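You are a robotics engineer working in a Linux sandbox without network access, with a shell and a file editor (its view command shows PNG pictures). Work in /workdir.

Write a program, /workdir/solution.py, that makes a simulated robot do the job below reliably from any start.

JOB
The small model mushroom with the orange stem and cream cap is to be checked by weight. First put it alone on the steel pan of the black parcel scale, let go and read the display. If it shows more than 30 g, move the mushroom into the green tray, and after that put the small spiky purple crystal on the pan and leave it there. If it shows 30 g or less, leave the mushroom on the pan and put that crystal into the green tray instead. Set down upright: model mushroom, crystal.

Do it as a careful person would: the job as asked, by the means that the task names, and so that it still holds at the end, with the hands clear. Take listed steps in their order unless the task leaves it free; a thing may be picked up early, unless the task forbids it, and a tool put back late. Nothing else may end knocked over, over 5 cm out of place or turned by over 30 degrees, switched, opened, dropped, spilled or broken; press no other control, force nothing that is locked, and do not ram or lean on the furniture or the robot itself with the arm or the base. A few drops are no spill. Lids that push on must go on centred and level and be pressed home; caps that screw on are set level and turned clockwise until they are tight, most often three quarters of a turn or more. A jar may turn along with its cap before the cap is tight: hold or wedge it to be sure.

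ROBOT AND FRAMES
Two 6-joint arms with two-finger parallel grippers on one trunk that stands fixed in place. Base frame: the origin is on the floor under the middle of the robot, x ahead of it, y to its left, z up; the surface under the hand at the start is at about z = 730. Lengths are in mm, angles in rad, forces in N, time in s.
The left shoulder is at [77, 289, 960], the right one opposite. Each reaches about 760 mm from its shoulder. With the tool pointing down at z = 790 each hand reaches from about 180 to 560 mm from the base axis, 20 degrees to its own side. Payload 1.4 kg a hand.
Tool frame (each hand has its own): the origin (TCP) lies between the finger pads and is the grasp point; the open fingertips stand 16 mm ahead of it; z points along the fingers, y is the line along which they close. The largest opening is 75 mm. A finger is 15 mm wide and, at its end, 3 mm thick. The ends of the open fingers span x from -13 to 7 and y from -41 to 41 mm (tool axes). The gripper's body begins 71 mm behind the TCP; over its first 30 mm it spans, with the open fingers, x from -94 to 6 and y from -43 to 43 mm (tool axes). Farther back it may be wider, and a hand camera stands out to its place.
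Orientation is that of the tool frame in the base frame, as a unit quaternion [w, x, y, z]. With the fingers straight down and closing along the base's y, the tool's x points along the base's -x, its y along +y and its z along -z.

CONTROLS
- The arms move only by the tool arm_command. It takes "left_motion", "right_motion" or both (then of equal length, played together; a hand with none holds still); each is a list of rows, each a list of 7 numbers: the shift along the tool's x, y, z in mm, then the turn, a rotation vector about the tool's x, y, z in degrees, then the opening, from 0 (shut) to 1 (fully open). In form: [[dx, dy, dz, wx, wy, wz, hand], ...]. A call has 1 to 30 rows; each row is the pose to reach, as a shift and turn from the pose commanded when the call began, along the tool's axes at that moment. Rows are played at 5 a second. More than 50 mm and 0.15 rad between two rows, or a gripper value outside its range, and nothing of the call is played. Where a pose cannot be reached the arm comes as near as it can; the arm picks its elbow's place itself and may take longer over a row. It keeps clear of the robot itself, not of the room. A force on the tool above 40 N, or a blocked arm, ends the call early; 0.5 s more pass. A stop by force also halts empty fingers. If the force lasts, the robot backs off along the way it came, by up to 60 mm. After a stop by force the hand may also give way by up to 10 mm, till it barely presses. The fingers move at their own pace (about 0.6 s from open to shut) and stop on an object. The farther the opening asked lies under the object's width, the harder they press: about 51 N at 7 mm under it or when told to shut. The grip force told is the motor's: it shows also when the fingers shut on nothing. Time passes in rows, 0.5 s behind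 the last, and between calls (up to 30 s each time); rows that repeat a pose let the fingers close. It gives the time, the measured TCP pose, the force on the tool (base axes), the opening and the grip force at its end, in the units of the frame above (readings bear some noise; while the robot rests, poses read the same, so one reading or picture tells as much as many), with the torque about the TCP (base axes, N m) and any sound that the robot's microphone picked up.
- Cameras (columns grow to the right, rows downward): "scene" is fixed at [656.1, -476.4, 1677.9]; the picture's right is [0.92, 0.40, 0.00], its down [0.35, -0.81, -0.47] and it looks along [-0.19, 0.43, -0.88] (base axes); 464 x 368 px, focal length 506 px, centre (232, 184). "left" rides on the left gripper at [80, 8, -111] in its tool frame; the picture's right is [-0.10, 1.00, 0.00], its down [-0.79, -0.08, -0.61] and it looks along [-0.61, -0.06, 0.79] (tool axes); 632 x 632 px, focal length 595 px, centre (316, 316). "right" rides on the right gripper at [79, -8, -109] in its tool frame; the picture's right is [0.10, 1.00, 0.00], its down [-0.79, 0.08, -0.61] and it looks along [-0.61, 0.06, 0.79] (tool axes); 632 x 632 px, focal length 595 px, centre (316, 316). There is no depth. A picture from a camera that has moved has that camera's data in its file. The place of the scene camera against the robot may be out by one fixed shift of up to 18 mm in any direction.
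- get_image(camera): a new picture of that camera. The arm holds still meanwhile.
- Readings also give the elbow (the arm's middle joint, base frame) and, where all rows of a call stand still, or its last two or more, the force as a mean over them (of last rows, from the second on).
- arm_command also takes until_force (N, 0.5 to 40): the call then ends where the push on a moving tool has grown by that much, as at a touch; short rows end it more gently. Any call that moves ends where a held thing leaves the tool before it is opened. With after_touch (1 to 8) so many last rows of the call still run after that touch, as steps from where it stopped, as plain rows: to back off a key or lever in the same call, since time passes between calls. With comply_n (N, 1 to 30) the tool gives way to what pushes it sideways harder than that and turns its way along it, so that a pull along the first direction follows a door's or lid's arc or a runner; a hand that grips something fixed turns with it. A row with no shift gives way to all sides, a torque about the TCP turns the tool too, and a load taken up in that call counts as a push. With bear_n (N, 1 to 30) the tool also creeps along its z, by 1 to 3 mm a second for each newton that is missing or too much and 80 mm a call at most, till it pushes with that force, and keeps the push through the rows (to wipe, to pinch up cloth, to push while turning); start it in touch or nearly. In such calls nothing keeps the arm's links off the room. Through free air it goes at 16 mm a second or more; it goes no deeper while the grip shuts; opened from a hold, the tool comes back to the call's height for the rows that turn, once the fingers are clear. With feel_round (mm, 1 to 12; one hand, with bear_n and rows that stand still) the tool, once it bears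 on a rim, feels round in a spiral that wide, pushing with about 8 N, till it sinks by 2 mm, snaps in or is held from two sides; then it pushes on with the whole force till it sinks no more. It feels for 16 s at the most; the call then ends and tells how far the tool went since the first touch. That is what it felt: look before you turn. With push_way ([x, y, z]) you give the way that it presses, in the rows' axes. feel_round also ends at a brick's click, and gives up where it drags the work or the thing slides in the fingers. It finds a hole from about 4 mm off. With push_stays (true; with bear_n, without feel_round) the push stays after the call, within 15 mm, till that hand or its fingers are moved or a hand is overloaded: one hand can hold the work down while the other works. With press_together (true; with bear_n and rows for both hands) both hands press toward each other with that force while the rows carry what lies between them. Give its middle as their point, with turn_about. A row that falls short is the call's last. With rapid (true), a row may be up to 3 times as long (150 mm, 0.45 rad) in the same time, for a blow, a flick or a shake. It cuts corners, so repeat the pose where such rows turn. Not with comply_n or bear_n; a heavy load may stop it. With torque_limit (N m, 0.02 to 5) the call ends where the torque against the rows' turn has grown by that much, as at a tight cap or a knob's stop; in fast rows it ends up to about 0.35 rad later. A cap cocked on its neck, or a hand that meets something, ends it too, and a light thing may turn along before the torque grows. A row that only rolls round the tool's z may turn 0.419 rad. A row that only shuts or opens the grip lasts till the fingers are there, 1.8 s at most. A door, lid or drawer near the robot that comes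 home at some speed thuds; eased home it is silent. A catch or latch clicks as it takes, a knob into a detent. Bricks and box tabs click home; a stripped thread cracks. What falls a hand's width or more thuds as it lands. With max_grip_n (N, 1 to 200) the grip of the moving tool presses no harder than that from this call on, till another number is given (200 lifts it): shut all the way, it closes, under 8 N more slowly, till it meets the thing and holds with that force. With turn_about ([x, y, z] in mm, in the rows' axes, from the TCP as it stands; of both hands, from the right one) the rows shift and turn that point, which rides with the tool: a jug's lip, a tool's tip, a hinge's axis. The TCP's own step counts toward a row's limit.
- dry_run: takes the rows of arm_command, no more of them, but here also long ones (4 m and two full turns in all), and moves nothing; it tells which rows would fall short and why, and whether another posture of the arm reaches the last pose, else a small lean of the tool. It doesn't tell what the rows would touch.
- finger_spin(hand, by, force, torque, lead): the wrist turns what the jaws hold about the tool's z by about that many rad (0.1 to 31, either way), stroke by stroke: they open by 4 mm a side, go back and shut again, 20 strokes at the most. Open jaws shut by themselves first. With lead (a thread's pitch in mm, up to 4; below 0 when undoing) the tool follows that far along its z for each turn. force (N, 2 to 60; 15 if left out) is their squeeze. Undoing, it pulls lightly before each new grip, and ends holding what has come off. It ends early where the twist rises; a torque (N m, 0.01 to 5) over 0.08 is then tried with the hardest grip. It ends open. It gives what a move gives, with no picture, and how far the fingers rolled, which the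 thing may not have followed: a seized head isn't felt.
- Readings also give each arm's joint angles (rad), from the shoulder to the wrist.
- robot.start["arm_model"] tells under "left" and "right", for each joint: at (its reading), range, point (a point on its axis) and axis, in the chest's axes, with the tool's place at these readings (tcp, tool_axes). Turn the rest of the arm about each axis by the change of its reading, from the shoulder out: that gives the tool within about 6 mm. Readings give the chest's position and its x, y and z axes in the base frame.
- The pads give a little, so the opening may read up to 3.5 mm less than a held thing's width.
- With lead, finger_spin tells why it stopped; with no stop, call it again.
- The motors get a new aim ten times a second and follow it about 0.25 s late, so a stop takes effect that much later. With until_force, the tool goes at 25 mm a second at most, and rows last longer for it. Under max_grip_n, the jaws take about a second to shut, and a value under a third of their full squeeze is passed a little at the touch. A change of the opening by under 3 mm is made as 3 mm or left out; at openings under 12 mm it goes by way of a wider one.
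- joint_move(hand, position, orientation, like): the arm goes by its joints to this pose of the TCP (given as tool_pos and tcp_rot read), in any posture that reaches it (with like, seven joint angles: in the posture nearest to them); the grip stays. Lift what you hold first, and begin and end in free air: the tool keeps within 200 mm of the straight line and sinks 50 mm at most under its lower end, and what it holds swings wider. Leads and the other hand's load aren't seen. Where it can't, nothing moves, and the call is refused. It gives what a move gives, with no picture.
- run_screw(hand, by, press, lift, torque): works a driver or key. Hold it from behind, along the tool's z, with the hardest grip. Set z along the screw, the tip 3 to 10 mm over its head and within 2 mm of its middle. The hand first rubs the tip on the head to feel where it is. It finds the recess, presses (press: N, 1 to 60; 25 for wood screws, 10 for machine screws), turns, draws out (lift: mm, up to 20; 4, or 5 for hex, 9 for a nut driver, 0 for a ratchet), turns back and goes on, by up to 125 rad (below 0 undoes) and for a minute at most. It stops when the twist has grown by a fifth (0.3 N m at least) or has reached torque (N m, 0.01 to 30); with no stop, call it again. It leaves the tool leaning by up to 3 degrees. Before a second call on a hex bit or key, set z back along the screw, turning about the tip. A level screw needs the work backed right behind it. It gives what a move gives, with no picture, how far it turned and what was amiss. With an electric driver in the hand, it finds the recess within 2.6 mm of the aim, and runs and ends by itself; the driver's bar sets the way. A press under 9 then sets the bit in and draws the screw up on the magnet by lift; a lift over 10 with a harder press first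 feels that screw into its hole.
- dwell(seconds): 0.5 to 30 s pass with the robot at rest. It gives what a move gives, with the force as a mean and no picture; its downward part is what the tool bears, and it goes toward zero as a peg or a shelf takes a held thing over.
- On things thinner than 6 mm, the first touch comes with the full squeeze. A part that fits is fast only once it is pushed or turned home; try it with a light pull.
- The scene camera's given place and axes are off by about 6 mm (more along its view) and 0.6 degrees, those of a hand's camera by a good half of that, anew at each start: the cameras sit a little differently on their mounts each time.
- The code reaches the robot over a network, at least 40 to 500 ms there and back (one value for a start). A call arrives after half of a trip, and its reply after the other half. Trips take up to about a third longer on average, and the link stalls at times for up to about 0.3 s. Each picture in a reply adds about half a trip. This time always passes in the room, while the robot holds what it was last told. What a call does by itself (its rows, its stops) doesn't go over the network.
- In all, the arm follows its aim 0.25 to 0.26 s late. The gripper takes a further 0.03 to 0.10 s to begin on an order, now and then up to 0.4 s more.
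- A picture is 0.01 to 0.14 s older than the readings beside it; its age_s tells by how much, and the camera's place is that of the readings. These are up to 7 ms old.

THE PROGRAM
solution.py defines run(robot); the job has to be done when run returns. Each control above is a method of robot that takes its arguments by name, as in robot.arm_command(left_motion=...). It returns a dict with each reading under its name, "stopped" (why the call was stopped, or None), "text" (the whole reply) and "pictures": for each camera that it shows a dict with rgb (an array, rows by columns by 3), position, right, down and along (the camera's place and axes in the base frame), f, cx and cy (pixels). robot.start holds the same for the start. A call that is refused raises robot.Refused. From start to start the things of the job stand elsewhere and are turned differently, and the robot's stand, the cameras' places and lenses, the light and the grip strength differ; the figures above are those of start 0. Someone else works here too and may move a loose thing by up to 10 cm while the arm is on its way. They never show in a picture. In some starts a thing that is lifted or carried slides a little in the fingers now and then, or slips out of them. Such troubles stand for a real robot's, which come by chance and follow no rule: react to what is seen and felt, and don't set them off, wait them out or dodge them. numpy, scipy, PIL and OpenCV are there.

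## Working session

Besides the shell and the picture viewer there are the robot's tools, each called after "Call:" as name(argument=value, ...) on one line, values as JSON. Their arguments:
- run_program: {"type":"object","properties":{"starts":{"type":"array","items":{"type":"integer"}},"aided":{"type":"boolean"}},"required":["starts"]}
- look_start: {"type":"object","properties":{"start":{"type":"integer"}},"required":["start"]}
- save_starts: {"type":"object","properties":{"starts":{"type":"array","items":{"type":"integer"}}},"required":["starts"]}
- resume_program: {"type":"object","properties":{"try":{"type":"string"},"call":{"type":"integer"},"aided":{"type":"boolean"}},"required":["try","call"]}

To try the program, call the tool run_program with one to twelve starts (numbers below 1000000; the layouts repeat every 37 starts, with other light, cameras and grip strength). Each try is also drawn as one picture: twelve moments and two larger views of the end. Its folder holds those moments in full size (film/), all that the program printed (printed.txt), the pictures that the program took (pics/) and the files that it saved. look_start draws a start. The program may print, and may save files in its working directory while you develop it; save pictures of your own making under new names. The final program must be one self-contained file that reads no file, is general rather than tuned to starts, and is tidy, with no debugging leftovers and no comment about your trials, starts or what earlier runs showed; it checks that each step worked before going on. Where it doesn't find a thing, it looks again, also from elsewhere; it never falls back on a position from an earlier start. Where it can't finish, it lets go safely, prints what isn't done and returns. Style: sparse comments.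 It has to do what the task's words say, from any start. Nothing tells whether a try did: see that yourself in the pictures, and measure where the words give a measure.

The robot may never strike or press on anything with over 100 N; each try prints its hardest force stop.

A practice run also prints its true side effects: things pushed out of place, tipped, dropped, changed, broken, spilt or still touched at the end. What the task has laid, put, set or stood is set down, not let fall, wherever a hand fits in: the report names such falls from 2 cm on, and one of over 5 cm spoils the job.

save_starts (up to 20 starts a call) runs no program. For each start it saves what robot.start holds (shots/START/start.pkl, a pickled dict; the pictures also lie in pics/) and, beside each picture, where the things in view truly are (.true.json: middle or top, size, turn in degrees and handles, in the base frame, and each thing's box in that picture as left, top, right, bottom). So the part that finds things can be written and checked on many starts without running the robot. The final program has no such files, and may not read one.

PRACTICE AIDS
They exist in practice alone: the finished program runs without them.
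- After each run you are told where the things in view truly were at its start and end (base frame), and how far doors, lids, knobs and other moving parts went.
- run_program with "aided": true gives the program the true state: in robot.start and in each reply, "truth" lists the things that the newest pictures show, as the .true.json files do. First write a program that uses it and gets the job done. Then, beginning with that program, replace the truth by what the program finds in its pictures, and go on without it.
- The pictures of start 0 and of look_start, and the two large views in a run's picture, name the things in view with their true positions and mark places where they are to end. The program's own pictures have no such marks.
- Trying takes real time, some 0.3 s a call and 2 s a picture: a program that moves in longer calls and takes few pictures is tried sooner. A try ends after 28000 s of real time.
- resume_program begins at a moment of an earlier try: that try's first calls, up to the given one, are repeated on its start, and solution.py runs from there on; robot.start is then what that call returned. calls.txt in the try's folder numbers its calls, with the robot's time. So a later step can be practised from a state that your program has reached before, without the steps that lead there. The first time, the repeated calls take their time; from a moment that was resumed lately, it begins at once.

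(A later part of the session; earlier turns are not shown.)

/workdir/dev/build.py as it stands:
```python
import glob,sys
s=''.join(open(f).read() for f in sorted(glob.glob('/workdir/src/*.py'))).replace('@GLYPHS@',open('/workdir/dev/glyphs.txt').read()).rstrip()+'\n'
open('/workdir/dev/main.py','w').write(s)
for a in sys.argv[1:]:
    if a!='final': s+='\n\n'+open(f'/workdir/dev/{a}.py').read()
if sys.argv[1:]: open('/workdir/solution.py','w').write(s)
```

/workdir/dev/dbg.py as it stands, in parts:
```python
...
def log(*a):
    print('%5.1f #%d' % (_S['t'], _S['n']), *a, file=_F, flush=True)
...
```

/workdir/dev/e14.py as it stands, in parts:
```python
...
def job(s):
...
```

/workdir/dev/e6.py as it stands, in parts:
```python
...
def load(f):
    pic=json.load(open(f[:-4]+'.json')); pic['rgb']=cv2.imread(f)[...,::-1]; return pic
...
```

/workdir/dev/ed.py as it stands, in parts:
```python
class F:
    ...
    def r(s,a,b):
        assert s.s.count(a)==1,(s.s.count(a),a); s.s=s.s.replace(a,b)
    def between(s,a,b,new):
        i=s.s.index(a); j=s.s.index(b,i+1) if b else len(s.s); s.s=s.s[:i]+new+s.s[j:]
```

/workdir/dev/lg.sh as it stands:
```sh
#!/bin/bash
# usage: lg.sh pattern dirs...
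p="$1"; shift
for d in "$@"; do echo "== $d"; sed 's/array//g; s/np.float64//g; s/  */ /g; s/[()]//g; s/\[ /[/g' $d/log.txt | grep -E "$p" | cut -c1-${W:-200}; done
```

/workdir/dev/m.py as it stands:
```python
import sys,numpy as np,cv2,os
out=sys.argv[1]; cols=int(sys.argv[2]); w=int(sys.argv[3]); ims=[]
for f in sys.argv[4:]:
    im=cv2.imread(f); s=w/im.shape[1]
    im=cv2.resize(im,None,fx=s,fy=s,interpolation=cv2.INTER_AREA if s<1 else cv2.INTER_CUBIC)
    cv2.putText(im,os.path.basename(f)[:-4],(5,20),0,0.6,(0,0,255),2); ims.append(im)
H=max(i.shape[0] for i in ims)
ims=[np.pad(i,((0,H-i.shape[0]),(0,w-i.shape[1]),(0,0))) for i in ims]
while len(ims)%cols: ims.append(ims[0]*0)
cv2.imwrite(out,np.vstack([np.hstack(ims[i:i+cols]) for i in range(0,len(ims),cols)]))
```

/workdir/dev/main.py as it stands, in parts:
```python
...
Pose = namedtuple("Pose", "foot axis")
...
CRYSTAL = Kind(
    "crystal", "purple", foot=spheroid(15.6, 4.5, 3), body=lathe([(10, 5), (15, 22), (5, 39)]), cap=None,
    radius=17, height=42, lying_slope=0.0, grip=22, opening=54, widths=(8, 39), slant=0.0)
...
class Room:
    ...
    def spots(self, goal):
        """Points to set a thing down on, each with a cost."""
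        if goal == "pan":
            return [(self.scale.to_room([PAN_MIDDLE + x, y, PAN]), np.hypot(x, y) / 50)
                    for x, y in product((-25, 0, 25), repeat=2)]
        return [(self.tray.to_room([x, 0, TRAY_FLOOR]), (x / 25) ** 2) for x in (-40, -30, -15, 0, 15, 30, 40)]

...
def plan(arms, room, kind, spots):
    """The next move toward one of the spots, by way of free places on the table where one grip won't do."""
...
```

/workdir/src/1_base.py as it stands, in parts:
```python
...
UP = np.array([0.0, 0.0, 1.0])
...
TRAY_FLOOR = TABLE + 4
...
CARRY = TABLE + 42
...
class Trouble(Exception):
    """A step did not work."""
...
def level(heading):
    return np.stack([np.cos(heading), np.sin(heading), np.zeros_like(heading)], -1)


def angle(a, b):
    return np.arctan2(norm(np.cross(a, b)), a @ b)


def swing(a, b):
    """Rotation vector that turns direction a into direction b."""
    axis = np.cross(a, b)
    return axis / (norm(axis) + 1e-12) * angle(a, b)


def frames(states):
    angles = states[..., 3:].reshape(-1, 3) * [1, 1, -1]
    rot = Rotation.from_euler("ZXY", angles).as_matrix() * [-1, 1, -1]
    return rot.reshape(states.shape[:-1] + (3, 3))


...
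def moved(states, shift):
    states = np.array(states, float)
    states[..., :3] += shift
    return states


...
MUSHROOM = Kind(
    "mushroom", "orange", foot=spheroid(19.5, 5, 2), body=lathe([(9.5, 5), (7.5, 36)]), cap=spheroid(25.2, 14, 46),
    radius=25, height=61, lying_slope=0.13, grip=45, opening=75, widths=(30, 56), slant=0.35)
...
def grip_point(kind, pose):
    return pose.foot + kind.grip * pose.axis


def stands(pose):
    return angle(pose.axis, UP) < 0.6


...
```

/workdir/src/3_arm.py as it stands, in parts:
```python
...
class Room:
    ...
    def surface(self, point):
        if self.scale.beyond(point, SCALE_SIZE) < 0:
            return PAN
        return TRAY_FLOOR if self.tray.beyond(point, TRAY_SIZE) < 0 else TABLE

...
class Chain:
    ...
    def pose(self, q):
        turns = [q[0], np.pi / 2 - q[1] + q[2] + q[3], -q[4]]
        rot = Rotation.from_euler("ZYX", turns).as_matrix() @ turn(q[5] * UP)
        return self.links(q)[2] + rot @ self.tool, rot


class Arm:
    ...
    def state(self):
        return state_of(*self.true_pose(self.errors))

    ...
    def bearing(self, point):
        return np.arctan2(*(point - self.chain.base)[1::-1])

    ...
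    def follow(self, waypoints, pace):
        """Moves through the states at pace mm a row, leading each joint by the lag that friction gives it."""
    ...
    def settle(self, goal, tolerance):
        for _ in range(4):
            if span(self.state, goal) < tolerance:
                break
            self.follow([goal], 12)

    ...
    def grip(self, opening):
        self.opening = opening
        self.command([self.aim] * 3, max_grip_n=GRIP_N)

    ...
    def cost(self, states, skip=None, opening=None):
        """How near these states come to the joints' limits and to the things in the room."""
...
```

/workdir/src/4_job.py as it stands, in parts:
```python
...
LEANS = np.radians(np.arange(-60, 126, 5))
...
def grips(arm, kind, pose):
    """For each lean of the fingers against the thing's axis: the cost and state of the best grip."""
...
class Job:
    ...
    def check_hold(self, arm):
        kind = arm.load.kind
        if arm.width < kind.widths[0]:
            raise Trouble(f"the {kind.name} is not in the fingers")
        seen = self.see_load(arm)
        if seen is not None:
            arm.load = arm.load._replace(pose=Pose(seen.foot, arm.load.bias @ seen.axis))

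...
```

View /workdir/runs/012_start26/film.png

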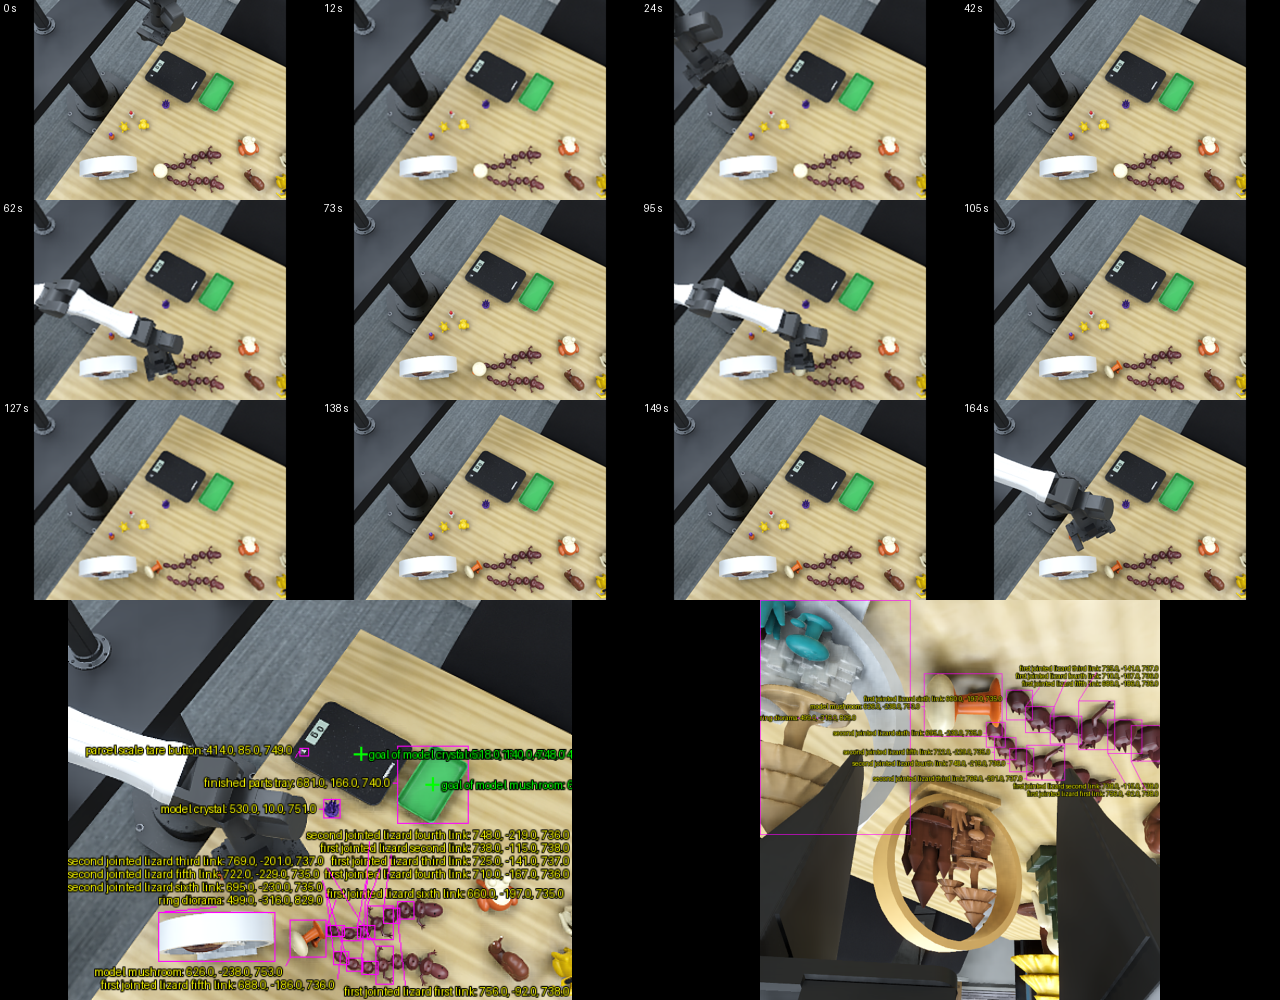

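```bash
cd /workdir && cat > dev/slides.py <<'E'
import sys,re,numpy as np
for d in sys.argv[1:]:
    cur=None;out=[]
    for l in open(d+'/log.txt'):
        if ' grip 0 ' in l: cur=[l.split()[4]+'/t'+tilt]; out.append(cur)
        m=re.search(r'follow . to \[(.*?)\]',l)
        if m: tilt=m[1].split()[-1].split('.')[0]
        m=re.search(r'grip in tool \[(.*?)\]',l)
        if m and cur:
            g=np.round(np.array(m[1].split(),float)).astype(int)
            if len(cur)==1 or abs(g-last).max()>2: cur.append('(%d %d)'%(g[0],g[2])); last=g
        if 'STOPPED' in l and cur: cur.append('OUT'+l.split()[1])
    print(d[5:],' | '.join(' '.join(c) for c in out))
E
python3 dev/slides.py runs/008* runs/009* runs/011* runs/012*; W=175 dev/lg.sh '.' runs/012_start22 | grep -vE 'MOVED joint|survey|candidates cry|route' | awk '/#100 /{p=1} p' | head -14; python3 dev/m.py view/a.png 4 380 $(ls runs/012_start22/pics/*left.png | sed -n '13,16p')
```

```text
008_start0 47.1/t40 (4 -3) | 48.3/t50 (0 -2) | 32.7/t35 (1 -2)
008_start12 47.2/t40 (1 -4) | 47.9/t45 (3 -2) | 31.8/t30 (4 -2)
008_start6 48.6/t35 (2 -2) | 47.1/t50 (-2 -1) | 28.1/t30 (1 -1)
009_start1 47.3/t30 (-1 -4) | 49.1/t50 (0 -3) | 28.6/t30 (1 0)
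009_start10 48.1/t15 (4 0) | 47.7/t50 (-1 0) | 32.1/t30 (2 -2)
009_start11 47.6/t30 (5 -1) (8 -12) (5 -1) (8 -10) (5 -2) | 47.2/t30 (2 -2) | 27.6/t30 (1 -1)
009_start2 47.0/t30 (4 -5) | 48.0/t40 (1 -4) | 27.5/t30 (1 -2)
009_start3 46.7/t40 (1 -4) | 48.8/t45 (0 -3) | 33.1/t30 (1 0)
009_start4 46.9/t25 (3 -6) | 47.0/t40 (2 -5) | 32.2/t25 (1 -1)
009_start5 47.4/t40 (6 -5) | 46.9/t40 (4 -7) | 30.6/t30 (-2 0)
009_start7 48.0/t20 (3 0) | 48.4/t35 (4 -5) | 31.0/t30 (7 -4)
009_start8 47.2/t40 (1 -4) | 47.2/t35 (0 -2) | 28.1/t30 (1 0)
009_start9 48.2/t40 (4 -4) | 47.2/t50 (2 -4) | 30.5/t30 (4 -1)
011_start9 47.6/t40 (-1 -5) | 49.0/t50 (1 -3) | 30.7/t30 (5 -2)
012_start10 47.9/t5 (2 -4) | 47.9/t45 (3 -3) | 30.0/t30 (-4 0)
012_start13 48.1/t25 (6 -2) | 47.3/t30 (3 -3) | 31.5/t30 (4 -2)
012_start15 46.7/t35 (5 -3) | 49.0/t50 (2 -4) (3 -7) (2 -3) | 29.3/t30 (0 -1)
012_start17 48.6/t25 (3 0) | 47.9/t60 (0 0) | 30.2/t30 (-1 1)
012_start20 47.8/t40 (0 -6) | 47.8/t50 (2 -3) | 31.5/t35 (4 -2)
012_start22 46.9/t40 (2 -3) (6 -7) | 48.6/t45 (8 13) OUT#82 | 48.3/t45 (3 -5) (12 28) OUT#104 | 32.9/t30 (1 -1)
012_start26 48.4/t45 OUT#39 | 47.5/t50 OUT#58
139.5 #100 follow l to [549.1 167.9 817.1 -15.4 -0.1 45.3] err [-1.9 -0.4 -0.9 -0.1 -0. -0.4] lead [7.6 -0.7 12.9] w 48.3
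139.5 #101 check_hold grip in tool [2.8 1.3 -4.7] axis [1.8 -1. ] foot [540.9 171.7 772.4] true [536.0, 156.0, 801.0], 0
139.5 #101 pick ok
143.0 #102 follow l to [692.9 165.3 815.8 -11.9 -0.5 46.8] err [-1.8 -0.3 -1.1 0. 0.1 -0.3] lead [2. 2.3 -2.5] w 44.4
143.0 #103 check_hold grip in tool [12.4 7.3 27.8] axis [3.2 7.4] foot [702.3 163.6 743.2] true [697.0, 149.0, 769.0], 1
143.0 #103 align left True [-2.3 -2.3 0.4 -0.2 -0.1 -0.1] [0.2 -0.1 -0.2 -2.6 1.4 -0.5] [-3. 4.3 1.1]
144.5 #104 STOPPED stopped in row 1 left hand: the held thing left the tool; the commanded pose is now the measured one
144.5 #104 follow TROUBLE the left arm stopped: stopped in row 1 left hand: the held thing left the tool; the commanded pose is now the measured one
144.5 #104 place TROUBLE the left arm stopped: stopped in row 1 left hand: the held thing left the tool; the commanded pose is now the measured one
146.5 #105 follow l to [606.4 180.2 863.9 -11.8 -0.2 46.8] err [-0. 0.3 -2.2 -0.2 -0.1 -0.3] lead [0.1 -0.8 6.5] w 0.0
148.5 #106 grip 75.0 74.5 [606.3 181.2 861.2]
152.3 #107 follow l to [272.2 497.7 1010. 43. 0. 20.1] err [0.4 0.3 -1. -0.1 0.1 -0.2] lead [0.5 0.7 0.7] w 74.5
152.3 #108 candidates mushroom [[707.4, 159. , 734. ]]
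152.3 #108 candidates mushroom [[707.4, 159. , 734. ]]
```

View /workdir/view/a.png

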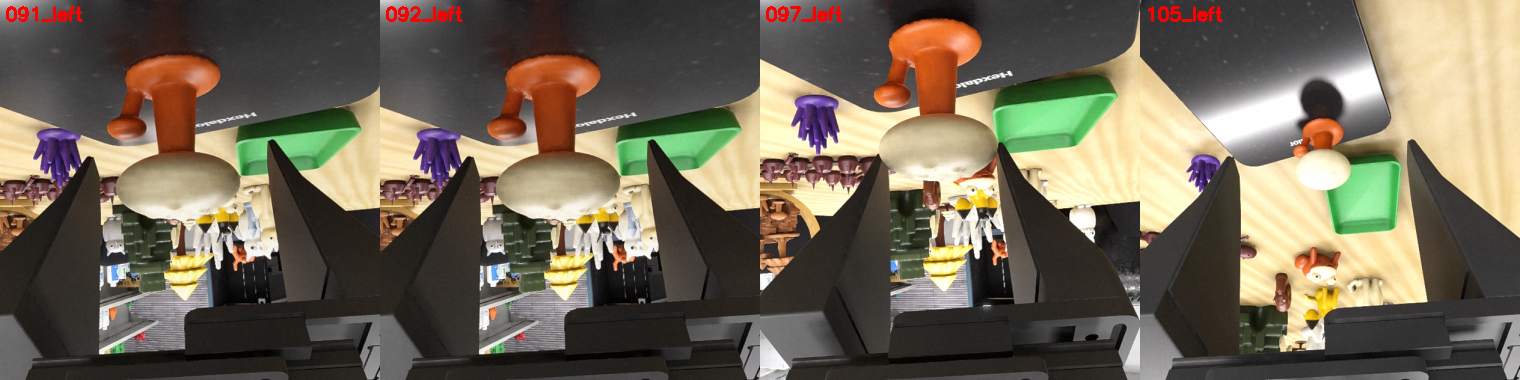

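```bash
cd /workdir && python3 - <<'E'
import sys,json; sys.path.insert(0,'dev')
print([(t['name'],t['size']) for t in json.load(open('shots/0/pics/000_scene.true.json'))['things'] if 'model' in t['name']])
from ed import F
with F('src/1_base.py') as f:
    f.r('OPEN = 75.0\n','OPEN, AJAR = 75.0, 66.0\n')
    f.r('LIMIT_G = 30','DEEP_SEAT, TIP_SEAT = np.array([-12.0, 0, -7]), np.array([-6.0, 0, 3])\nLIMIT_G = 30')
    f.r('''    slant: float
''','''    rise: float
    slant: float
''')
    f.r('widths=(30, 56), slant=0.35','widths=(30, 58), rise=56, slant=0.2')
    f.r('widths=(8, 39), slant=0.0','widths=(8, 39), rise=50, slant=0.0')
    f.between('def stand_off',None,'''def seated(kind, pose, states):
    """These states, shifted so that the thing lies in the middle of the pads, as deep as the surface allows."""
    seat = DEEP_SEAT if kind is MUSHROOM and stands(pose) else TIP_SEAT
    return moved(states, grip_point(kind, pose) - frames(states) @ seat - states[..., :3])


def stand_off(kind, states):
    """States above and behind these grips, with the fingers over the thing's top and all of it in view."""
    back = kind.rise * np.tan(np.clip(states[..., 5:] + kind.slant, -0.3, 0.98))
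    return moved(states, kind.rise * UP - back * level(states[..., 3]))


''')
with F('src/4_job.py') as f:
    f.r('def grips(arm, kind, pose):','def grips(arm, kind, pose, opening):')
    f.r('''    point = grip_point(kind, pose)
    if stands(pose):
        headings, offsets = arm.bearing(point)''','''    if stands(pose):
        headings, offsets = arm.bearing(pose.foot)''')
    f.r('''    states[..., :3], states[..., 3], states[..., 5] = point, headings, LEANS[:, None] + offsets
''','''    states[..., 3], states[..., 5] = headings, LEANS[:, None] + offsets
    states = seated(kind, pose, states)
''')
    f.r('(arm.cost(tried, kind, kind.opening) + 0.5 * arm.cost(stand_off(kind, tried), kind, kind.opening)','(arm.cost(tried, kind, opening) + 0.5 * arm.cost(stand_off(kind, tried), kind, opening)')
    f.r('''    options = [[grips(arm, kind, pose) for arm in arms] for pose in poses]
''','''    openings = [kind.opening] + [min(kind.opening, AJAR)] * (len(poses) - 1)
    options = [[grips(arm, kind, pose, opening) for arm in arms] for pose, opening in zip(poses, openings)]
''')
    f.r('''        if pose is None or norm(grip_point(kind, pose) - state[:3]) > within or angle(pose.axis, before.axis) > 0.4:
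            raise Trouble(f"the {kind.name} is not where it was")
        twist = 0 if stands(pose) else swing(before.axis, pose.axis)[2]
        return np.r_[grip_point(kind, pose), state[3] + twist, state[4:]]
''','''        if (pose is None or norm(grip_point(kind, pose) - grip_point(kind, before)) > within
                or angle(pose.axis, before.axis) > 0.4):
            raise Trouble(f"the {kind.name} is not where it was")
        twist = 0 if stands(pose) else swing(before.axis, pose.axis)[2]
        return seated(kind, pose, state + [0, 0, 0, twist, 0, 0])
''')
    f.r('''        lifted = moved(arm.state, (CARRY - self.room.surface(pose.foot)) * UP)
        arm.follow([lifted], 12)
        arm.settle(lifted, 4)
        self.check_hold(arm)
''','''        lifted = moved(arm.state, self.room.hover(pose.foot))
        arm.follow([lifted], 12)
        arm.settle(lifted, 11)
        self.check_hold(arm)
        x, _, z = grip_point(kind, arm.load.pose)
        if x > 7 or z > 13:
            raise Trouble(f"the {kind.name} slid to the edge of the pads")
''')
    f.r('''        rise = (CARRY - room.surface(target.foot)) * UP
''','''        rise = room.hover(target.foot)
        # The wrist gives way outward at the touch, so the aim lies a little short.
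        target = target._replace(foot=target.foot - 5 * level(arm.bearing(target.foot)))
''')
    f.r('''        arm.grip(kind.opening)
        arm.follow([stand_off(kind, arm.state)], 14)
''','''        arm.grip(min(kind.opening, AJAR))
        arm.follow([stand_off(kind, arm.state)], 14)
''')
    f.r('''        if arm.load is not None and arm.width > kind.widths[0]:
''','''        if arm.still_holds():
''')
    f.r('''                    if arm.width > kind.widths[0]:
''','''                    if arm.still_holds():
''')
with F('src/3_arm.py') as f:
    f.r('''    def stands_on(''','''    def hover(self, point):
        """How far a thing is held over this point after lifting it and before setting it down."""
        return UP * (38 if self.surface(point) == TRAY_FLOOR else 26)

    def stands_on(''')
    f.r('''    def touch_down(''','''    def still_holds(self):
        if self.load is None:
            return False
        self.grip(0)
        return self.width > self.load.kind.widths[0]

    def touch_down(''')
E
python3 dev/build.py dbg; python3 dev/e14.py | awk '$2>7.5'
```

```text
[('model mushroom', [51.0, 50.0, 61.0]), ('model crystal', [34.0, 31.0, 42.0]), ('model cat', [24.0, 24.0, 40.0]), ('model penguin', [28.0, 25.0, 34.0]), ('model turtle', [37.0, 43.0, 16.0]), ('model frog', [43.0, 39.0, 30.0])]
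3 7.6 right [ 530 -223  761  -66    0   40] (29, 6) (105, 16)
4 8.5 right [ 501 -227  762  -53    0   35] (21, 20) (73, 16)
9 8.6 right [ 587 -223  761  -54    0   40] (25, 6) (93, 16)
10 11.8 right [ 536 -305  769   63    0   -5] (22, 14) (22, 12)
12 7.6 left [ 451 -235  761  -53    0   50] (34, 16) (114, 16)
22 9.1 right [ 543 -179  761  -61    0   40] (22, 6) (91, 16)
26 20.2 right [ 652 -228  761  -55    0   55] (16, 20) (45, 16)
```

Call:
run_program(starts=[26,22,14], aided=true)

```text
start 26: the program ran to its end; ended at 191 s after 131 calls; force stops 0; side effects: none; picture: runs/013_start26/film.png
truly, at the start (base frame, mm): model mushroom middle [653.0, -229.0, 761.0], turned -95.0 degrees; parcel scale pan top [518.0, 140.0, 748.0], turned -90.0 degrees; finished parts tray middle [681.0, 166.0, 740.0], turned 88.0 degrees; model crystal middle [530.0, 10.0, 751.0], turned 107.0 degrees; parcel scale tare button middle [414.0, 85.0, 749.0], slid to -0.0 (shut 0.0, open 2.0); parcel scale middle [500.0, 140.0, 739.0], turned -90.0 degrees; ring diorama middle [500.0, -315.0, 829.0], turned -142.0 degrees; model penguin middle [435.0, -100.0, 747.0], turned -144.0 degrees; model frog middle [500.0, -110.0, 745.0], turned -142.0 degrees; model cat middle [419.0, -218.0, 750.0], turned -126.0 degrees; model turtle middle [436.0, -158.0, 738.0], turned -121.0 degrees
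truly, at the end (base frame, mm): model mushroom middle [688.0, 167.0, 765.0], turned 17.0 degrees; parcel scale pan top [518.0, 140.0, 748.0], turned -90.0 degrees; finished parts tray middle [681.0, 166.0, 740.0], turned 88.0 degrees; model crystal middle [522.0, 139.0, 769.0], turned 120.0 degrees; ring diorama middle [500.0, -315.0, 829.0], turned -142.0 degrees; model cat middle [419.0, -218.0, 750.0], turned -126.0 degrees
truly, parts that move: parcel scale tare button slides from 0 (shut) to 2 (open) mm: -0 at the start, -0 to -0 on the way, -0 at the end; first jointed lizard sixth link turns from -30 (shut) to 30 (open) degrees: -14 at the start, -14.4 to -14 on the way, -14.4 at the end; first jointed lizard fifth link turns from -30 (shut) to 30 (open) degrees: -22 at the start, -23.8 to -22 on the way, -23.8 at the end; first jointed lizard fourth link turns from -30 (shut) to 30 (open) degrees: -16 at the start, -17.3 to -16 on the way, -17.3 at the end; first jointed lizard third link turns from -30 (shut) to 30 (open) degrees: 8 at the start, 7.8 to 8 on the way, 7.8 at the end; first jointed lizard second link turns from -30 (shut) to 30 (open) degrees: 18 at the start, 18 to 18 on the way, 18 at the end; second jointed lizard sixth link turns from -30 (shut) to 30 (open) degrees: -14 at the start, -14 to -14 on the way, -14 at the end; second jointed lizard fifth link turns from -30 (shut) to 30 (open) degrees: -22 at the start, -22 to -22 on the way, -22 at the end
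The display shows 55 g.
Done.

start 22: the program ran to its end; ended at 173 s after 140 calls; force stops 0; side effects: none; picture: runs/013_start22/film.png
truly, at the start (base frame, mm): model mushroom middle [546.0, -184.0, 761.0], turned 178.0 degrees; parcel scale pan top [468.0, 140.0, 748.0], turned -90.0 degrees; finished parts tray middle [675.0, 158.0, 740.0], turned -15.0 degrees; model crystal middle [548.0, 8.0, 751.0], turned 91.0 degrees; parcel scale tare button middle [364.0, 85.0, 749.0], slid to -0.0 (shut 0.0, open 2.0); parcel scale middle [450.0, 140.0, 739.0], turned -90.0 degrees; ring diorama middle [450.0, -315.0, 829.0], turned -142.0 degrees; model penguin middle [385.0, -100.0, 747.0], turned -144.0 degrees; model frog middle [450.0, -110.0, 745.0], turned -142.0 degrees; model cat middle [369.0, -218.0, 750.0], turned -126.0 degrees; model turtle middle [386.0, -158.0, 738.0], turned -121.0 degrees
truly, at the end (base frame, mm): model mushroom middle [679.0, 156.0, 765.0], turned -65.0 degrees; parcel scale pan top [468.0, 140.0, 748.0], turned -90.0 degrees; finished parts tray middle [675.0, 158.0, 740.0], turned -15.0 degrees; model crystal middle [479.0, 136.0, 769.0], turned 98.0 degrees; ring diorama middle [450.0, -315.0, 829.0], turned -142.0 degrees; model cat middle [369.0, -218.0, 750.0], turned -126.0 degrees
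truly, parts that move: parcel scale tare button slides from 0 (shut) to 2 (open) mm: -0 at the start, -0 to -0 on the way, -0 at the end; first jointed lizard sixth link turns from -30 (shut) to 30 (open) degrees: -14 at the start, -14 to -14 on the way, -14 at the end; first jointed lizard fifth link turns from -30 (shut) to 30 (open) degrees: -22 at the start, -22 to -22 on the way, -22 at the end; first jointed lizard fourth link turns from -30 (shut) to 30 (open) degrees: -16 at the start, -16 to -16 on the way, -16 at the end; second jointed lizard sixth link turns from -30 (shut) to 30 (open) degrees: -14 at the start, -14 to -14 on the way, -14 at the end; first jointed lizard third link turns from -30 (shut) to 30 (open) degrees: 8 at the start, 8 to 8 on the way, 8 at the end; first jointed lizard second link turns from -30 (shut) to 30 (open) degrees: 18 at the start, 18 to 18 on the way, 18 at the end; second jointed lizard fifth link turns from -30 (shut) to 30 (open) degrees: -22 at the start, -22 to -22 on the way, -22 at the end
The display shows 55 g.
Done.

start 14: the program ran to its end; ended at 181 s after 128 calls; force stops 0; side effects: none; picture: runs/013_start14/film.png
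truly, at the start (base frame, mm): model mushroom middle [522.0, -160.0, 761.0], turned -107.0 degrees; parcel scale pan top [468.0, 90.0, 748.0], turned -90.0 degrees; finished parts tray middle [695.0, 152.0, 740.0], turned 90.0 degrees; model crystal middle [510.0, -67.0, 751.0], turned -166.0 degrees; parcel scale tare button middle [364.0, 35.0, 749.0], slid to -0.0 (shut 0.0, open 2.0); parcel scale middle [450.0, 90.0, 739.0], turned -90.0 degrees; ring diorama middle [450.0, -365.0, 829.0], turned -142.0 degrees; model cat middle [369.0, -268.0, 750.0], turned -126.0 degrees; model penguin middle [385.0, -150.0, 747.0], turned -144.0 degrees; model turtle middle [386.0, -208.0, 738.0], turned -121.0 degrees; model frog middle [450.0, -160.0, 745.0], turned -142.0 degrees
truly, at the end (base frame, mm): model mushroom middle [698.0, 152.0, 765.0], turned -80.0 degrees; parcel scale pan top [468.0, 90.0, 748.0], turned -90.0 degrees; finished parts tray middle [695.0, 152.0, 740.0], turned 90.0 degrees; model crystal middle [478.0, 87.0, 769.0], turned -156.0 degrees; ring diorama middle [450.0, -365.0, 829.0], turned -142.0 degrees; model cat middle [369.0, -268.0, 750.0], turned -126.0 degrees; model turtle middle [386.0, -208.0, 738.0], turned -121.0 degrees
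truly, parts that move: parcel scale tare button slides from 0 (shut) to 2 (open) mm: -0 at the start, -0 to -0 on the way, -0 at the end; first jointed lizard sixth link turns from -30 (shut) to 30 (open) degrees: -14 at the start, -14 to -14 on the way, -14 at the end; first jointed lizard fifth link turns from -30 (shut) to 30 (open) degrees: -22 at the start, -22 to -22 on the way, -22 at the end; first jointed lizard fourth link turns from -30 (shut) to 30 (open) degrees: -16 at the start, -16 to -16 on the way, -16 at the end; second jointed lizard sixth link turns from -30 (shut) to 30 (open) degrees: -14 at the start, -14 to -14 on the way, -14 at the end; first jointed lizard third link turns from -30 (shut) to 30 (open) degrees: 8 at the start, 8 to 8 on the way, 8 at the end; first jointed lizard second link turns from -30 (shut) to 30 (open) degrees: 18 at the start, 18 to 18 on the way, 18 at the end; second jointed lizard fifth link turns from -30 (shut) to 30 (open) degrees: -22 at the start, -22 to -22 on the way, -22 at the end
The display shows 55 g.
Done.
```

```bash
cd /workdir && python3 dev/slides.py runs/013*; W=130 dev/lg.sh 'align.*False|MOVED|TROUBLE|SOUND|eye [01]' runs/013* | head -40
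```

```text
013_start14 47.5/t30 (-11 -11) | 45.9/t45 (-11 -7) | 30.0/t30 (-1 3)
013_start22 46.2/t40 (-4 -5) | 46.5/t45 (-13 -10) (-10 -15) | 32.9/t30 (-7 1)
013_start26 46.8/t45 (-13 -5) (-11 -11) | 47.5/t40 (-10 -10) | 32.6/t25 (-1 1)
== runs/013_start14
== runs/013_start22
== runs/013_start26
 64.5 #39 MOVED first jointed lizard fifth link [688.0, -186.0, 736.0] [686.0, -184.0, 736.0]
 64.5 #39 MOVED first jointed lizard sixth link [660.0, -198.0, 735.0] [659.0, -194.0, 735.0]
```

```bash
cd /workdir && echo "LIMIT_G = 100" > dev/light.py && python3 dev/build.py dbg light; cat > dev/e15.py <<'E'
from e14 import *
for s in range(27):
    j=job(s); j.room.poses[MUSHROOM]=Pose(j.room.spots('pan')[4][0],UP); out=[]
    import main
    old=main.cheapest_move; C=[]
    def cm(*a): r=old(*a); C.append(r[0]); return r
    main.cheapest_move=cm
    for _ in range(3):
        m=plan(j.arms,j.room,CRYSTAL,j.room.spots('tray')); j.room.poses[CRYSTAL]=m.target
        out.append('%.0f %s %s'%(C[-1],m.arm.side[0],np.int32(m.drop*D)[[0,1,3,5]]))
        if j.room.stands_on(CRYSTAL,'tray'): break
    main.cheapest_move=old
    print(s,*out)
E
python3 dev/e15.py
```

```text
0 13 r [ 374 -113   30   25] 7 l [659  88 -44  45]
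1 9 l [645  63 -59  45]
2 6 l [659 161 -13  40]
3 6 l [658 170 -24  40]
4 7 r [615  29  30  45]
5 7 l [643 120 -17  35]
6 8 l [701 168 -24  45]
7 6 l [644 167 -12  35]
8 6 r [577  -8  29  35]
9 15 l [671  60 -34  45]
10 7 l [615  28 -38  40]
11 6 l [617 222  17  30]
12 6 l [641 125 -29  35]
13 6 l [571  85 -35  25]
14 7 l [688 153 -13  45]
15 9 r [646   1  27  45]
16 6 l [647  89 -19  40]
17 11 l [675  58 -34  45]
18 9 r [646 -14  38  45]
19 7 r [654 -24  24  45]
20 8 l [681 205 -33  45]
21 6 l [646 210  -8  35]
22 8 l [654 163 -12  40]
23 6 l [585 145 -29  25]
24 6 l [622 124  -4  35]
25 7 l [674 136 -27  45]
26 7 l [675 168 -24  40]
```

Call:
run_program(starts=[0,9,16,18], aided=true)

```text
start 0: the program ran to its end; ended at 201 s after 132 calls; force stops 0; side effects: none; picture: runs/014_start0/film.png
truly, at the start (base frame, mm): model mushroom middle [561.0, -276.0, 761.0], turned -101.0 degrees; parcel scale pan top [468.0, 40.0, 748.0], turned -90.0 degrees; finished parts tray middle [679.0, 85.0, 740.0], turned 4.0 degrees; model crystal middle [602.0, -152.0, 751.0], turned 125.0 degrees; parcel scale tare button middle [364.0, -15.0, 749.0], slid to -0.0 (shut 0.0, open 2.0); ring diorama middle [450.0, -415.0, 829.0], turned -142.0 degrees; parcel scale middle [450.0, 40.0, 739.0], turned -90.0 degrees; model cat middle [369.0, -318.0, 750.0], turned -126.0 degrees; model penguin middle [385.0, -200.0, 747.0], turned -144.0 degrees; model turtle middle [386.0, -258.0, 738.0], turned -121.0 degrees; model frog middle [450.0, -210.0, 745.0], turned -142.0 degrees
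truly, at the end (base frame, mm): model mushroom middle [469.0, 40.0, 779.0], turned 8.0 degrees; parcel scale pan top [468.0, 40.0, 748.0], turned -90.0 degrees; finished parts tray middle [679.0, 83.0, 740.0], turned 4.0 degrees; model crystal middle [660.0, 87.0, 755.0], turned 148.0 degrees; ring diorama middle [450.0, -415.0, 829.0], turned -142.0 degrees; model cat middle [369.0, -318.0, 750.0], turned -126.0 degrees; model turtle middle [386.0, -258.0, 738.0], turned -121.0 degrees; model penguin middle [385.0, -200.0, 747.0], turned -144.0 degrees; model frog middle [450.0, -210.0, 745.0], turned -142.0 degrees
truly, parts that move: parcel scale tare button slides from 0 (shut) to 2 (open) mm: -0 at the start, -0 to -0 on the way, -0 at the end; first jointed lizard sixth link turns from -30 (shut) to 30 (open) degrees: -14 at the start, -14 to -14 on the way, -14 at the end; first jointed lizard fifth link turns from -30 (shut) to 30 (open) degrees: -22 at the start, -22 to -22 on the way, -22 at the end; first jointed lizard fourth link turns from -30 (shut) to 30 (open) degrees: -16 at the start, -16 to -16 on the way, -16 at the end; first jointed lizard third link turns from -30 (shut) to 30 (open) degrees: 8 at the start, 8 to 8 on the way, 8 at the end; first jointed lizard second link turns from -30 (shut) to 30 (open) degrees: 18 at the start, 18 to 18 on the way, 18 at the end; second jointed lizard sixth link turns from -30 (shut) to 30 (open) degrees: -14 at the start, -14 to -14 on the way, -14 at the end; first jointed lizard first link turns from -30 (shut) to 30 (open) degrees: 14 at the start, 14 to 14 on the way, 14 at the end
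The display shows 55 g.
Done.

start 9: the program ran to its end; ended at 177 s after 100 calls; force stops 0; side effects: none; picture: runs/014_start9/film.png
truly, at the start (base frame, mm): model mushroom middle [590.0, -227.0, 761.0], turned -32.0 degrees; parcel scale pan top [518.0, 90.0, 748.0], turned -90.0 degrees; finished parts tray middle [716.0, 47.0, 740.0], turned -14.0 degrees; model crystal middle [452.0, -79.0, 751.0], turned 13.0 degrees; parcel scale tare button middle [414.0, 35.0, 749.0], slid to -0.0 (shut 0.0, open 2.0); parcel scale middle [500.0, 90.0, 739.0], turned -90.0 degrees; ring diorama middle [500.0, -365.0, 829.0], turned -142.0 degrees; model cat middle [419.0, -268.0, 750.0], turned -126.0 degrees; model penguin middle [435.0, -150.0, 747.0], turned -144.0 degrees; model frog middle [500.0, -160.0, 745.0], turned -142.0 degrees; model turtle middle [436.0, -208.0, 738.0], turned -121.0 degrees
truly, at the end (base frame, mm): model mushroom middle [530.0, 84.0, 779.0], turned 64.0 degrees; finished parts tray middle [716.0, 47.0, 740.0], turned -14.0 degrees; model crystal middle [682.0, 56.0, 755.0], turned 26.0 degrees; ring diorama middle [500.0, -365.0, 829.0], turned -142.0 degrees; model cat middle [419.0, -268.0, 750.0], turned -126.0 degrees; model turtle middle [436.0, -208.0, 738.0], turned -121.0 degrees
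truly, parts that move: parcel scale tare button slides from 0 (shut) to 2 (open) mm: -0 at the start, -0 to -0 on the way, -0 at the end; first jointed lizard sixth link turns from -30 (shut) to 30 (open) degrees: -14 at the start, -14 to -14 on the way, -14 at the end; first jointed lizard fifth link turns from -30 (shut) to 30 (open) degrees: -22 at the start, -22 to -22 on the way, -22 at the end; first jointed lizard fourth link turns from -30 (shut) to 30 (open) degrees: -16 at the start, -16 to -16 on the way, -16 at the end; first jointed lizard third link turns from -30 (shut) to 30 (open) degrees: 8 at the start, 8 to 8 on the way, 8 at the end; first jointed lizard second link turns from -30 (shut) to 30 (open) degrees: 18 at the start, 18 to 18 on the way, 18 at the end; second jointed lizard sixth link turns from -30 (shut) to 30 (open) degrees: -14 at the start, -14 to -14 on the way, -14 at the end; second jointed lizard fifth link turns from -30 (shut) to 30 (open) degrees: -22 at the start, -22 to -22 on the way, -22 at the end
The display shows 55 g.
Trying again: the crystal is not where it was set down.
Done.

start 16: the program ran to its end; ended at 344 s after 256 calls; force stops 0; side effects: crystal tipped; done tray was pushed out of place; picture: runs/014_start16/film.png
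truly, at the start (base frame, mm): model mushroom middle [478.0, -169.0, 761.0], turned 2.0 degrees; parcel scale pan top [418.0, 90.0, 748.0], turned -90.0 degrees; finished parts tray middle [654.0, 87.0, 740.0], turned -72.0 degrees; model crystal middle [392.0, -87.0, 751.0], turned 39.0 degrees; parcel scale middle [400.0, 90.0, 739.0], turned -90.0 degrees; ring diorama middle [400.0, -365.0, 829.0], turned -142.0 degrees; parcel scale tare button middle [314.0, 35.0, 749.0], slid to -0.0 (shut 0.0, open 2.0); model cat middle [319.0, -268.0, 750.0], turned -126.0 degrees; model turtle middle [336.0, -208.0, 738.0], turned -121.0 degrees; model penguin middle [335.0, -150.0, 747.0], turned -144.0 degrees; model frog middle [400.0, -160.0, 745.0], turned -142.0 degrees; first jointed lizard sixth link middle [560.0, -248.0, 735.0], turned to -14.0 degrees (shut -30.0, open 30.0); second jointed lizard sixth link middle [595.0, -280.0, 735.0], turned to -14.0 degrees (shut -30.0, open 30.0)
truly, at the end (base frame, mm): model mushroom middle [423.0, 89.0, 779.0], turned 33.0 degrees; finished parts tray middle [603.0, 75.0, 740.0], turned -90.0 degrees; model crystal middle [593.0, 64.0, 749.0], turned 88.0 degrees; parcel scale middle [400.0, 90.0, 739.0], turned -90.0 degrees; parcel scale tare button middle [314.0, 35.0, 749.0], slid to -0.0 (shut 0.0, open 2.0); jointed lizard middle [693.0, -118.0, 741.0], turned -152.0 degrees; first jointed lizard first link middle [656.0, -142.0, 738.0], turned to 14.0 degrees (shut -30.0, open 30.0); model frog middle [790.0, -20.0, 757.0], turned -137.0 degrees; first jointed lizard second link middle [637.0, -165.0, 738.0], turned to 18.0 degrees (shut -30.0, open 30.0); ring diorama middle [400.0, -365.0, 829.0],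 turned -142.0 degrees; first jointed lizard third link middle [624.0, -192.0, 737.0], turned to 8.0 degrees (shut -30.0, open 30.0); model frog middle [400.0, -160.0, 745.0], turned -142.0 degrees; first jointed lizard fourth link middle [610.0, -217.0, 736.0], turned to -16.0 degrees (shut -30.0, open 30.0); model penguin middle [335.0, -150.0, 747.0], turned -144.0 degrees; first jointed lizard fifth link middle [587.0, -236.0, 736.0], turned to -22.0 degrees (shut -30.0, open 30.0); first jointed lizard sixth link middle [560.0, -248.0, 735.0], turned to -14.0 degrees (shut -30.0, open 30.0)
truly, parts that move: parcel scale tare button slides from 0 (shut) to 2 (open) mm: -0 at the start, -0 to -0 on the way, -0 at the end; first jointed lizard sixth link turns from -30 (shut) to 30 (open) degrees: -14 at the start, -14 to -14 on the way, -14 at the end; second jointed lizard sixth link turns from -30 (shut) to 30 (open) degrees: -14 at the start, -14 to -14 on the way, -14 at the end; first jointed lizard fifth link turns from -30 (shut) to 30 (open) degrees: -22 at the start, -22 to -22 on the way, -22 at the end; first jointed lizard fourth link turns from -30 (shut) to 30 (open) degrees: -16 at the start, -16 to -16 on the way, -16 at the end; first jointed lizard third link turns from -30 (shut) to 30 (open) degrees: 8 at the start, 8 to 8 on the way, 8 at the end; first jointed lizard second link turns from -30 (shut) to 30 (open) degrees: 18 at the start, 18 to 18 on the way, 18 at the end; second jointed lizard fifth link turns from -30 (shut) to 30 (open) degrees: -22 at the start, -22 to -22 on the way, -22 at the end
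The display shows 55 g.
Trying again: the left arm stopped: stopped in row 23 (left hand): the held thing left the tool; the commanded pose is now the measured one.
Trying again: the crystal is not where it was.
Trying again: the crystal is not where it was.
Trying again: the crystal is not where it was.
Trying again: the crystal slid to the edge of the pads.
Trying again: the crystal is not where it was.
Trying again: the crystal is not where it was.
Trying again: the crystal is not where it was.
Stopped because the crystal could not be brought to the tray. Not done: standing the crystal on the tray; the last check.

start 18: the program ran to its end; ended at 131 s after 94 calls; force stops 0; side effects: none; picture: runs/014_start18/film.png
truly, at the start (base frame, mm): model mushroom middle [532.0, -269.0, 761.0], turned -105.0 degrees; parcel scale pan top [468.0, 40.0, 748.0], turned -90.0 degrees; finished parts tray middle [681.0, -18.0, 740.0], turned -14.0 degrees; model crystal middle [489.0, -135.0, 751.0], turned -45.0 degrees; ring diorama middle [450.0, -415.0, 829.0], turned -142.0 degrees; parcel scale tare button middle [364.0, -15.0, 749.0], slid to -0.0 (shut 0.0, open 2.0); model cat middle [369.0, -318.0, 750.0], turned -126.0 degrees; parcel scale middle [450.0, 40.0, 739.0], turned -90.0 degrees; model turtle middle [386.0, -258.0, 738.0], turned -121.0 degrees; model penguin middle [385.0, -200.0, 747.0], turned -144.0 degrees; model frog middle [450.0, -210.0, 745.0], turned -142.0 degrees
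truly, at the end (base frame, mm): model mushroom middle [473.0, 39.0, 779.0], turned 19.0 degrees; parcel scale pan top [468.0, 40.0, 748.0], turned -90.0 degrees; finished parts tray middle [678.0, -22.0, 740.0], turned -16.0 degrees; model crystal middle [667.0, -19.0, 755.0], turned -18.0 degrees; ring diorama middle [450.0, -415.0, 829.0], turned -142.0 degrees; model cat middle [369.0, -318.0, 750.0], turned -126.0 degrees; model turtle middle [386.0, -258.0, 738.0], turned -121.0 degrees; model penguin middle [385.0, -200.0, 747.0], turned -144.0 degrees; model frog middle [450.0, -210.0, 745.0], turned -142.0 degrees
truly, parts that move: parcel scale tare button slides from 0 (shut) to 2 (open) mm: -0 at the start, -0 to -0 on the way, -0 at the end; first jointed lizard sixth link turns from -30 (shut) to 30 (open) degrees: -14 at the start, -14 to -14 on the way, -14 at the end; first jointed lizard fifth link turns from -30 (shut) to 30 (open) degrees: -22 at the start, -22 to -22 on the way, -22 at the end; first jointed lizard fourth link turns from -30 (shut) to 30 (open) degrees: -16 at the start, -16 to -16 on the way, -16 at the end; first jointed lizard third link turns from -30 (shut) to 30 (open) degrees: 8 at the start, 8 to 8 on the way, 8 at the end; first jointed lizard second link turns from -30 (shut) to 30 (open) degrees: 18 at the start, 18 to 18 on the way, 18 at the end; second jointed lizard sixth link turns from -30 (shut) to 30 (open) degrees: -14 at the start, -14 to -14 on the way, -14 at the end; first jointed lizard first link turns from -30 (shut) to 30 (open) degrees: 14 at the start, 14 to 14 on the way, 14 at the end
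The display shows 55 g.
Done.
```

```bash
cd /workdir && python3 dev/slides.py runs/014*; W=130 dev/lg.sh 'align.*False|MOVED|TROUBLE|SOUND|eye [01]' runs/014* | head -40
```

```text
014_start0 46.5/t35 (-13 -13) | 32.4/t25 (-5 2) | 28.2/t45 (-4 -2) (-7 1)
014_start16 47.5/t25 (-5 -9) | 30.2/t40 (-2 -2) OUT#73 | 0.0/t39 | 32.0/t39 (10 -11) | 32.0/t40 (11 -12) (8 -11) (12 -11)
014_start18 47.0/t30 (-8 -11) | 32.6/t45 (-2 1) (-4 4)
014_start9 47.0/t40 (-10 -8) | 30.5/t40 (-2 0)
== runs/014_start0
== runs/014_start16
106.1 #73 follow TROUBLE the left arm stopped: stopped in row 23 left hand: the held thing left the tool; the commanded pose is no
106.1 #73 place TROUBLE the left arm stopped: stopped in row 23 left hand: the held thing left the tool; the commanded pose is now
132.7 #90 MOVED finished parts tray [654.0, 86.0, 740.0] [651.0, 83.0, 740.0]
133.5 #92 pick TROUBLE the crystal is not where it was
135.7 #93 MOVED finished parts tray [650.0, 82.0, 740.0] [648.0, 82.0, 740.0]
157.7 #108 pick TROUBLE the crystal is not where it was
188.3 #132 pick TROUBLE the crystal is not where it was
190.4 #133 MOVED finished parts tray [648.0, 81.0, 740.0] [636.0, 82.0, 740.0]
215.0 #150 MOVED finished parts tray [635.0, 81.0, 740.0] [633.0, 80.0, 740.0]
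225.7 #162 MOVED finished parts tray [631.0, 78.0, 740.0] [632.0, 80.0, 740.0]
228.2 #165 pick TROUBLE the crystal slid to the edge of the pads
246.8 #183 MOVED finished parts tray [633.0, 80.0, 740.0] [636.0, 79.0, 740.0]
254.0 #188 MOVED finished parts tray [636.0, 79.0, 740.0] [632.0, 80.0, 740.0]
280.3 #208 pick TROUBLE the crystal is not where it was
304.6 #223 MOVED finished parts tray [627.0, 76.0, 740.0] [625.0, 76.0, 740.0]
306.3 #226 pick TROUBLE the crystal is not where it was
308.5 #227 MOVED finished parts tray [624.0, 75.0, 740.0] [615.0, 75.0, 740.0]
339.9 #254 pick TROUBLE the crystal is not where it was
342.3 #255 MOVED finished parts tray [612.0, 73.0, 740.0] [603.0, 75.0, 740.0]
343.8 #256 bring TROUBLE the crystal could not be brought to the tray
== runs/014_start18
125.5 #90 MOVED finished parts tray [682.0, -18.0, 740.0] [678.0, -22.0, 740.0]
== runs/014_start9
```

```bash
cd /workdir && W=165 dev/lg.sh '.' runs/014_start16 | grep -vE 'survey|candidates m|route|align' | grep -B4 -A26 -m1 STOPPED | sed 's/lead.*w/w/'; cat > dev/pic.py <<'E'
import sys,glob
def pic(d,n):
    calls=[int(l.split()[0]) for l in open(d+'/calls.txt') if 'get_image' in l]
    fs=sorted(glob.glob(d+'/pics/*.png'))[-len(calls):]
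    return dict(zip(calls[-len(fs):],fs))[min(c for c in calls if c>=n)]
if __name__=='__main__': print(*[pic(sys.argv[1],int(n)) for n in sys.argv[2:]])
E
python3 dev/m.py view/a.png 4 380 $(python3 dev/pic.py runs/014_start16 72 78 81 86 91 97 164 254)
```

```text
 97.9 #70 grip 0 30.2 [397.9 -81.2 751.9]
 99.1 #71 follow l to [397.9 -81.2 777.9 -49.5 0. 39.8] err [1.4 -0.1 0.2 -0.1 -0.1 0.4] w 30.2
 99.1 #72 check_hold grip in tool [-2.2 0.1 -1.8] axis [0.5 0.4] foot [399.5 -81.8 758.7] true [393.0, -88.0, 776.0], 0
 99.1 #72 pick ok
106.1 #73 STOPPED stopped in row 23 left hand: the held thing left the tool; the commanded pose is now the measured one
106.1 #73 follow TROUBLE the left arm stopped: stopped in row 23 left hand: the held thing left the tool; the commanded pose is now the measured one
106.1 #73 place TROUBLE the left arm stopped: stopped in row 23 left hand: the held thing left the tool; the commanded pose is now the measured one
107.4 #74 grip 0 0.0 [656.9 83.4 794.3]
109.0 #75 follow l to [616.3 98.2 844.3 -20. 0.5 40.8] err [-2.1 1.6 -4.7 0.1 0. -1. ] w 0.0
110.7 #76 grip 75.0 75.0 [614.1 99.7 839.4]
115.0 #77 follow l to [272.2 497.6 1010. 43. 0. 20.1] err [1.3 3.1 0.2 0. 0.3 -0.3] w 75.0
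115.0 #78 candidates crystal [[657.9, 84.9, 734. ]]
115.0 #78 candidates crystal [[657.9, 84.9, 734. ]]
119.3 #79 follow l to [530.2 140.6 888. -19.8 0. 17.2] err [1.6 1.8 0.4 0.1 -0. 0.1] w 75.0
119.3 #80 measure crystal [673.6, 78.7, 746.5], [-47.1, 31.9] exp [657.9 84.9 734. ] true [643.0, 92.0, 750.0], 93
119.3 #80 locate ok
119.3 #80 cheapest_move 1007.6 'left', [658.7, 88.8, 754.5, 145.9, 0. , -28.4], [656.4, 89.4, 752.8, -44.7, 0. , 55. ]
119.3 #80 cheapest_move 19.5 'left', [650.1, 94.6, 747.6, -34.1, 0. , 38.4], [367.1, 235.9, 758.4, 51.1, 0. , -45. ]
123.6 #81 follow l to [617.3 116.9 797.6 -34.1 0. 38.4] err [0.8 0.6 1.7 -0.1 0.2 0.1] w 75.0
123.6 #82 measure crystal [674.9, 76.3, 747.9], [-47.7, 28.9] exp [673.6 78.7 746.5] true [643.0, 92.0, 750.0], 93
125.0 #83 follow l to [617.1 111.4 801.5 -31.3 0. 38.4] err [-1.3 0. -0.5 0.1 -0. 0. ] w 57.5
125.0 #84 measure crystal [675.3, 75.8, 747.8], [-46.1, 31.3] exp [674.9 76.3 747.9] true [643.0, 92.0, 750.0], 93
127.1 #85 follow l to [652.1 91.5 757.5 -34.2 0. 38.4] err [2.1 -0.1 1.1 0. 0.3 0.4] w 55.0
127.1 #86 measure crystal [672.9, 77.8, 751. ], [-52.8, 20.6] exp [675.3 75.8 747.8] true [643.0, 92.0, 750.0], 93
129.5 #87 follow l to [646.5 88.1 752.7 -21.7 0. 38.4] err [-0.5 2.2 -0.3 0. 0.2 -0.1] w 55.0
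130.3 #88 follow l to [646.5 88.1 752.7 -21.7 0. 38.4] err [-0.7 0.3 -0.8 0.1 -0. 0. ] w 55.0
130.3 #89 measure crystal [661.6, 78.7, 753. ], [-56.4, 4.7] exp [672.9 77.8 751. ] true [641.0, 87.0, 749.0], 95
132.7 #90 MOVED finished parts tray [654.0, 86.0, 740.0] [651.0, 83.0, 740.0]
132.7 #90 follow l to [633.4 81.1 755.2 -5.6 0. 38.4] err [1.9 1.7 -0.8 0.1 0.1 0.4] w 55.0
133.5 #91 follow l to [633.4 81.1 755.2 -5.6 0. 38.4] err [0.9 0.8 -0.9 0.2 -0.1 0.1] w 55.0
133.5 #92 measure crystal [672.4, 67.5, 752.4], [-49.5, 28.9] exp [661.6 78.7 753. ] true [637.0, 83.0, 749.0], 95
```

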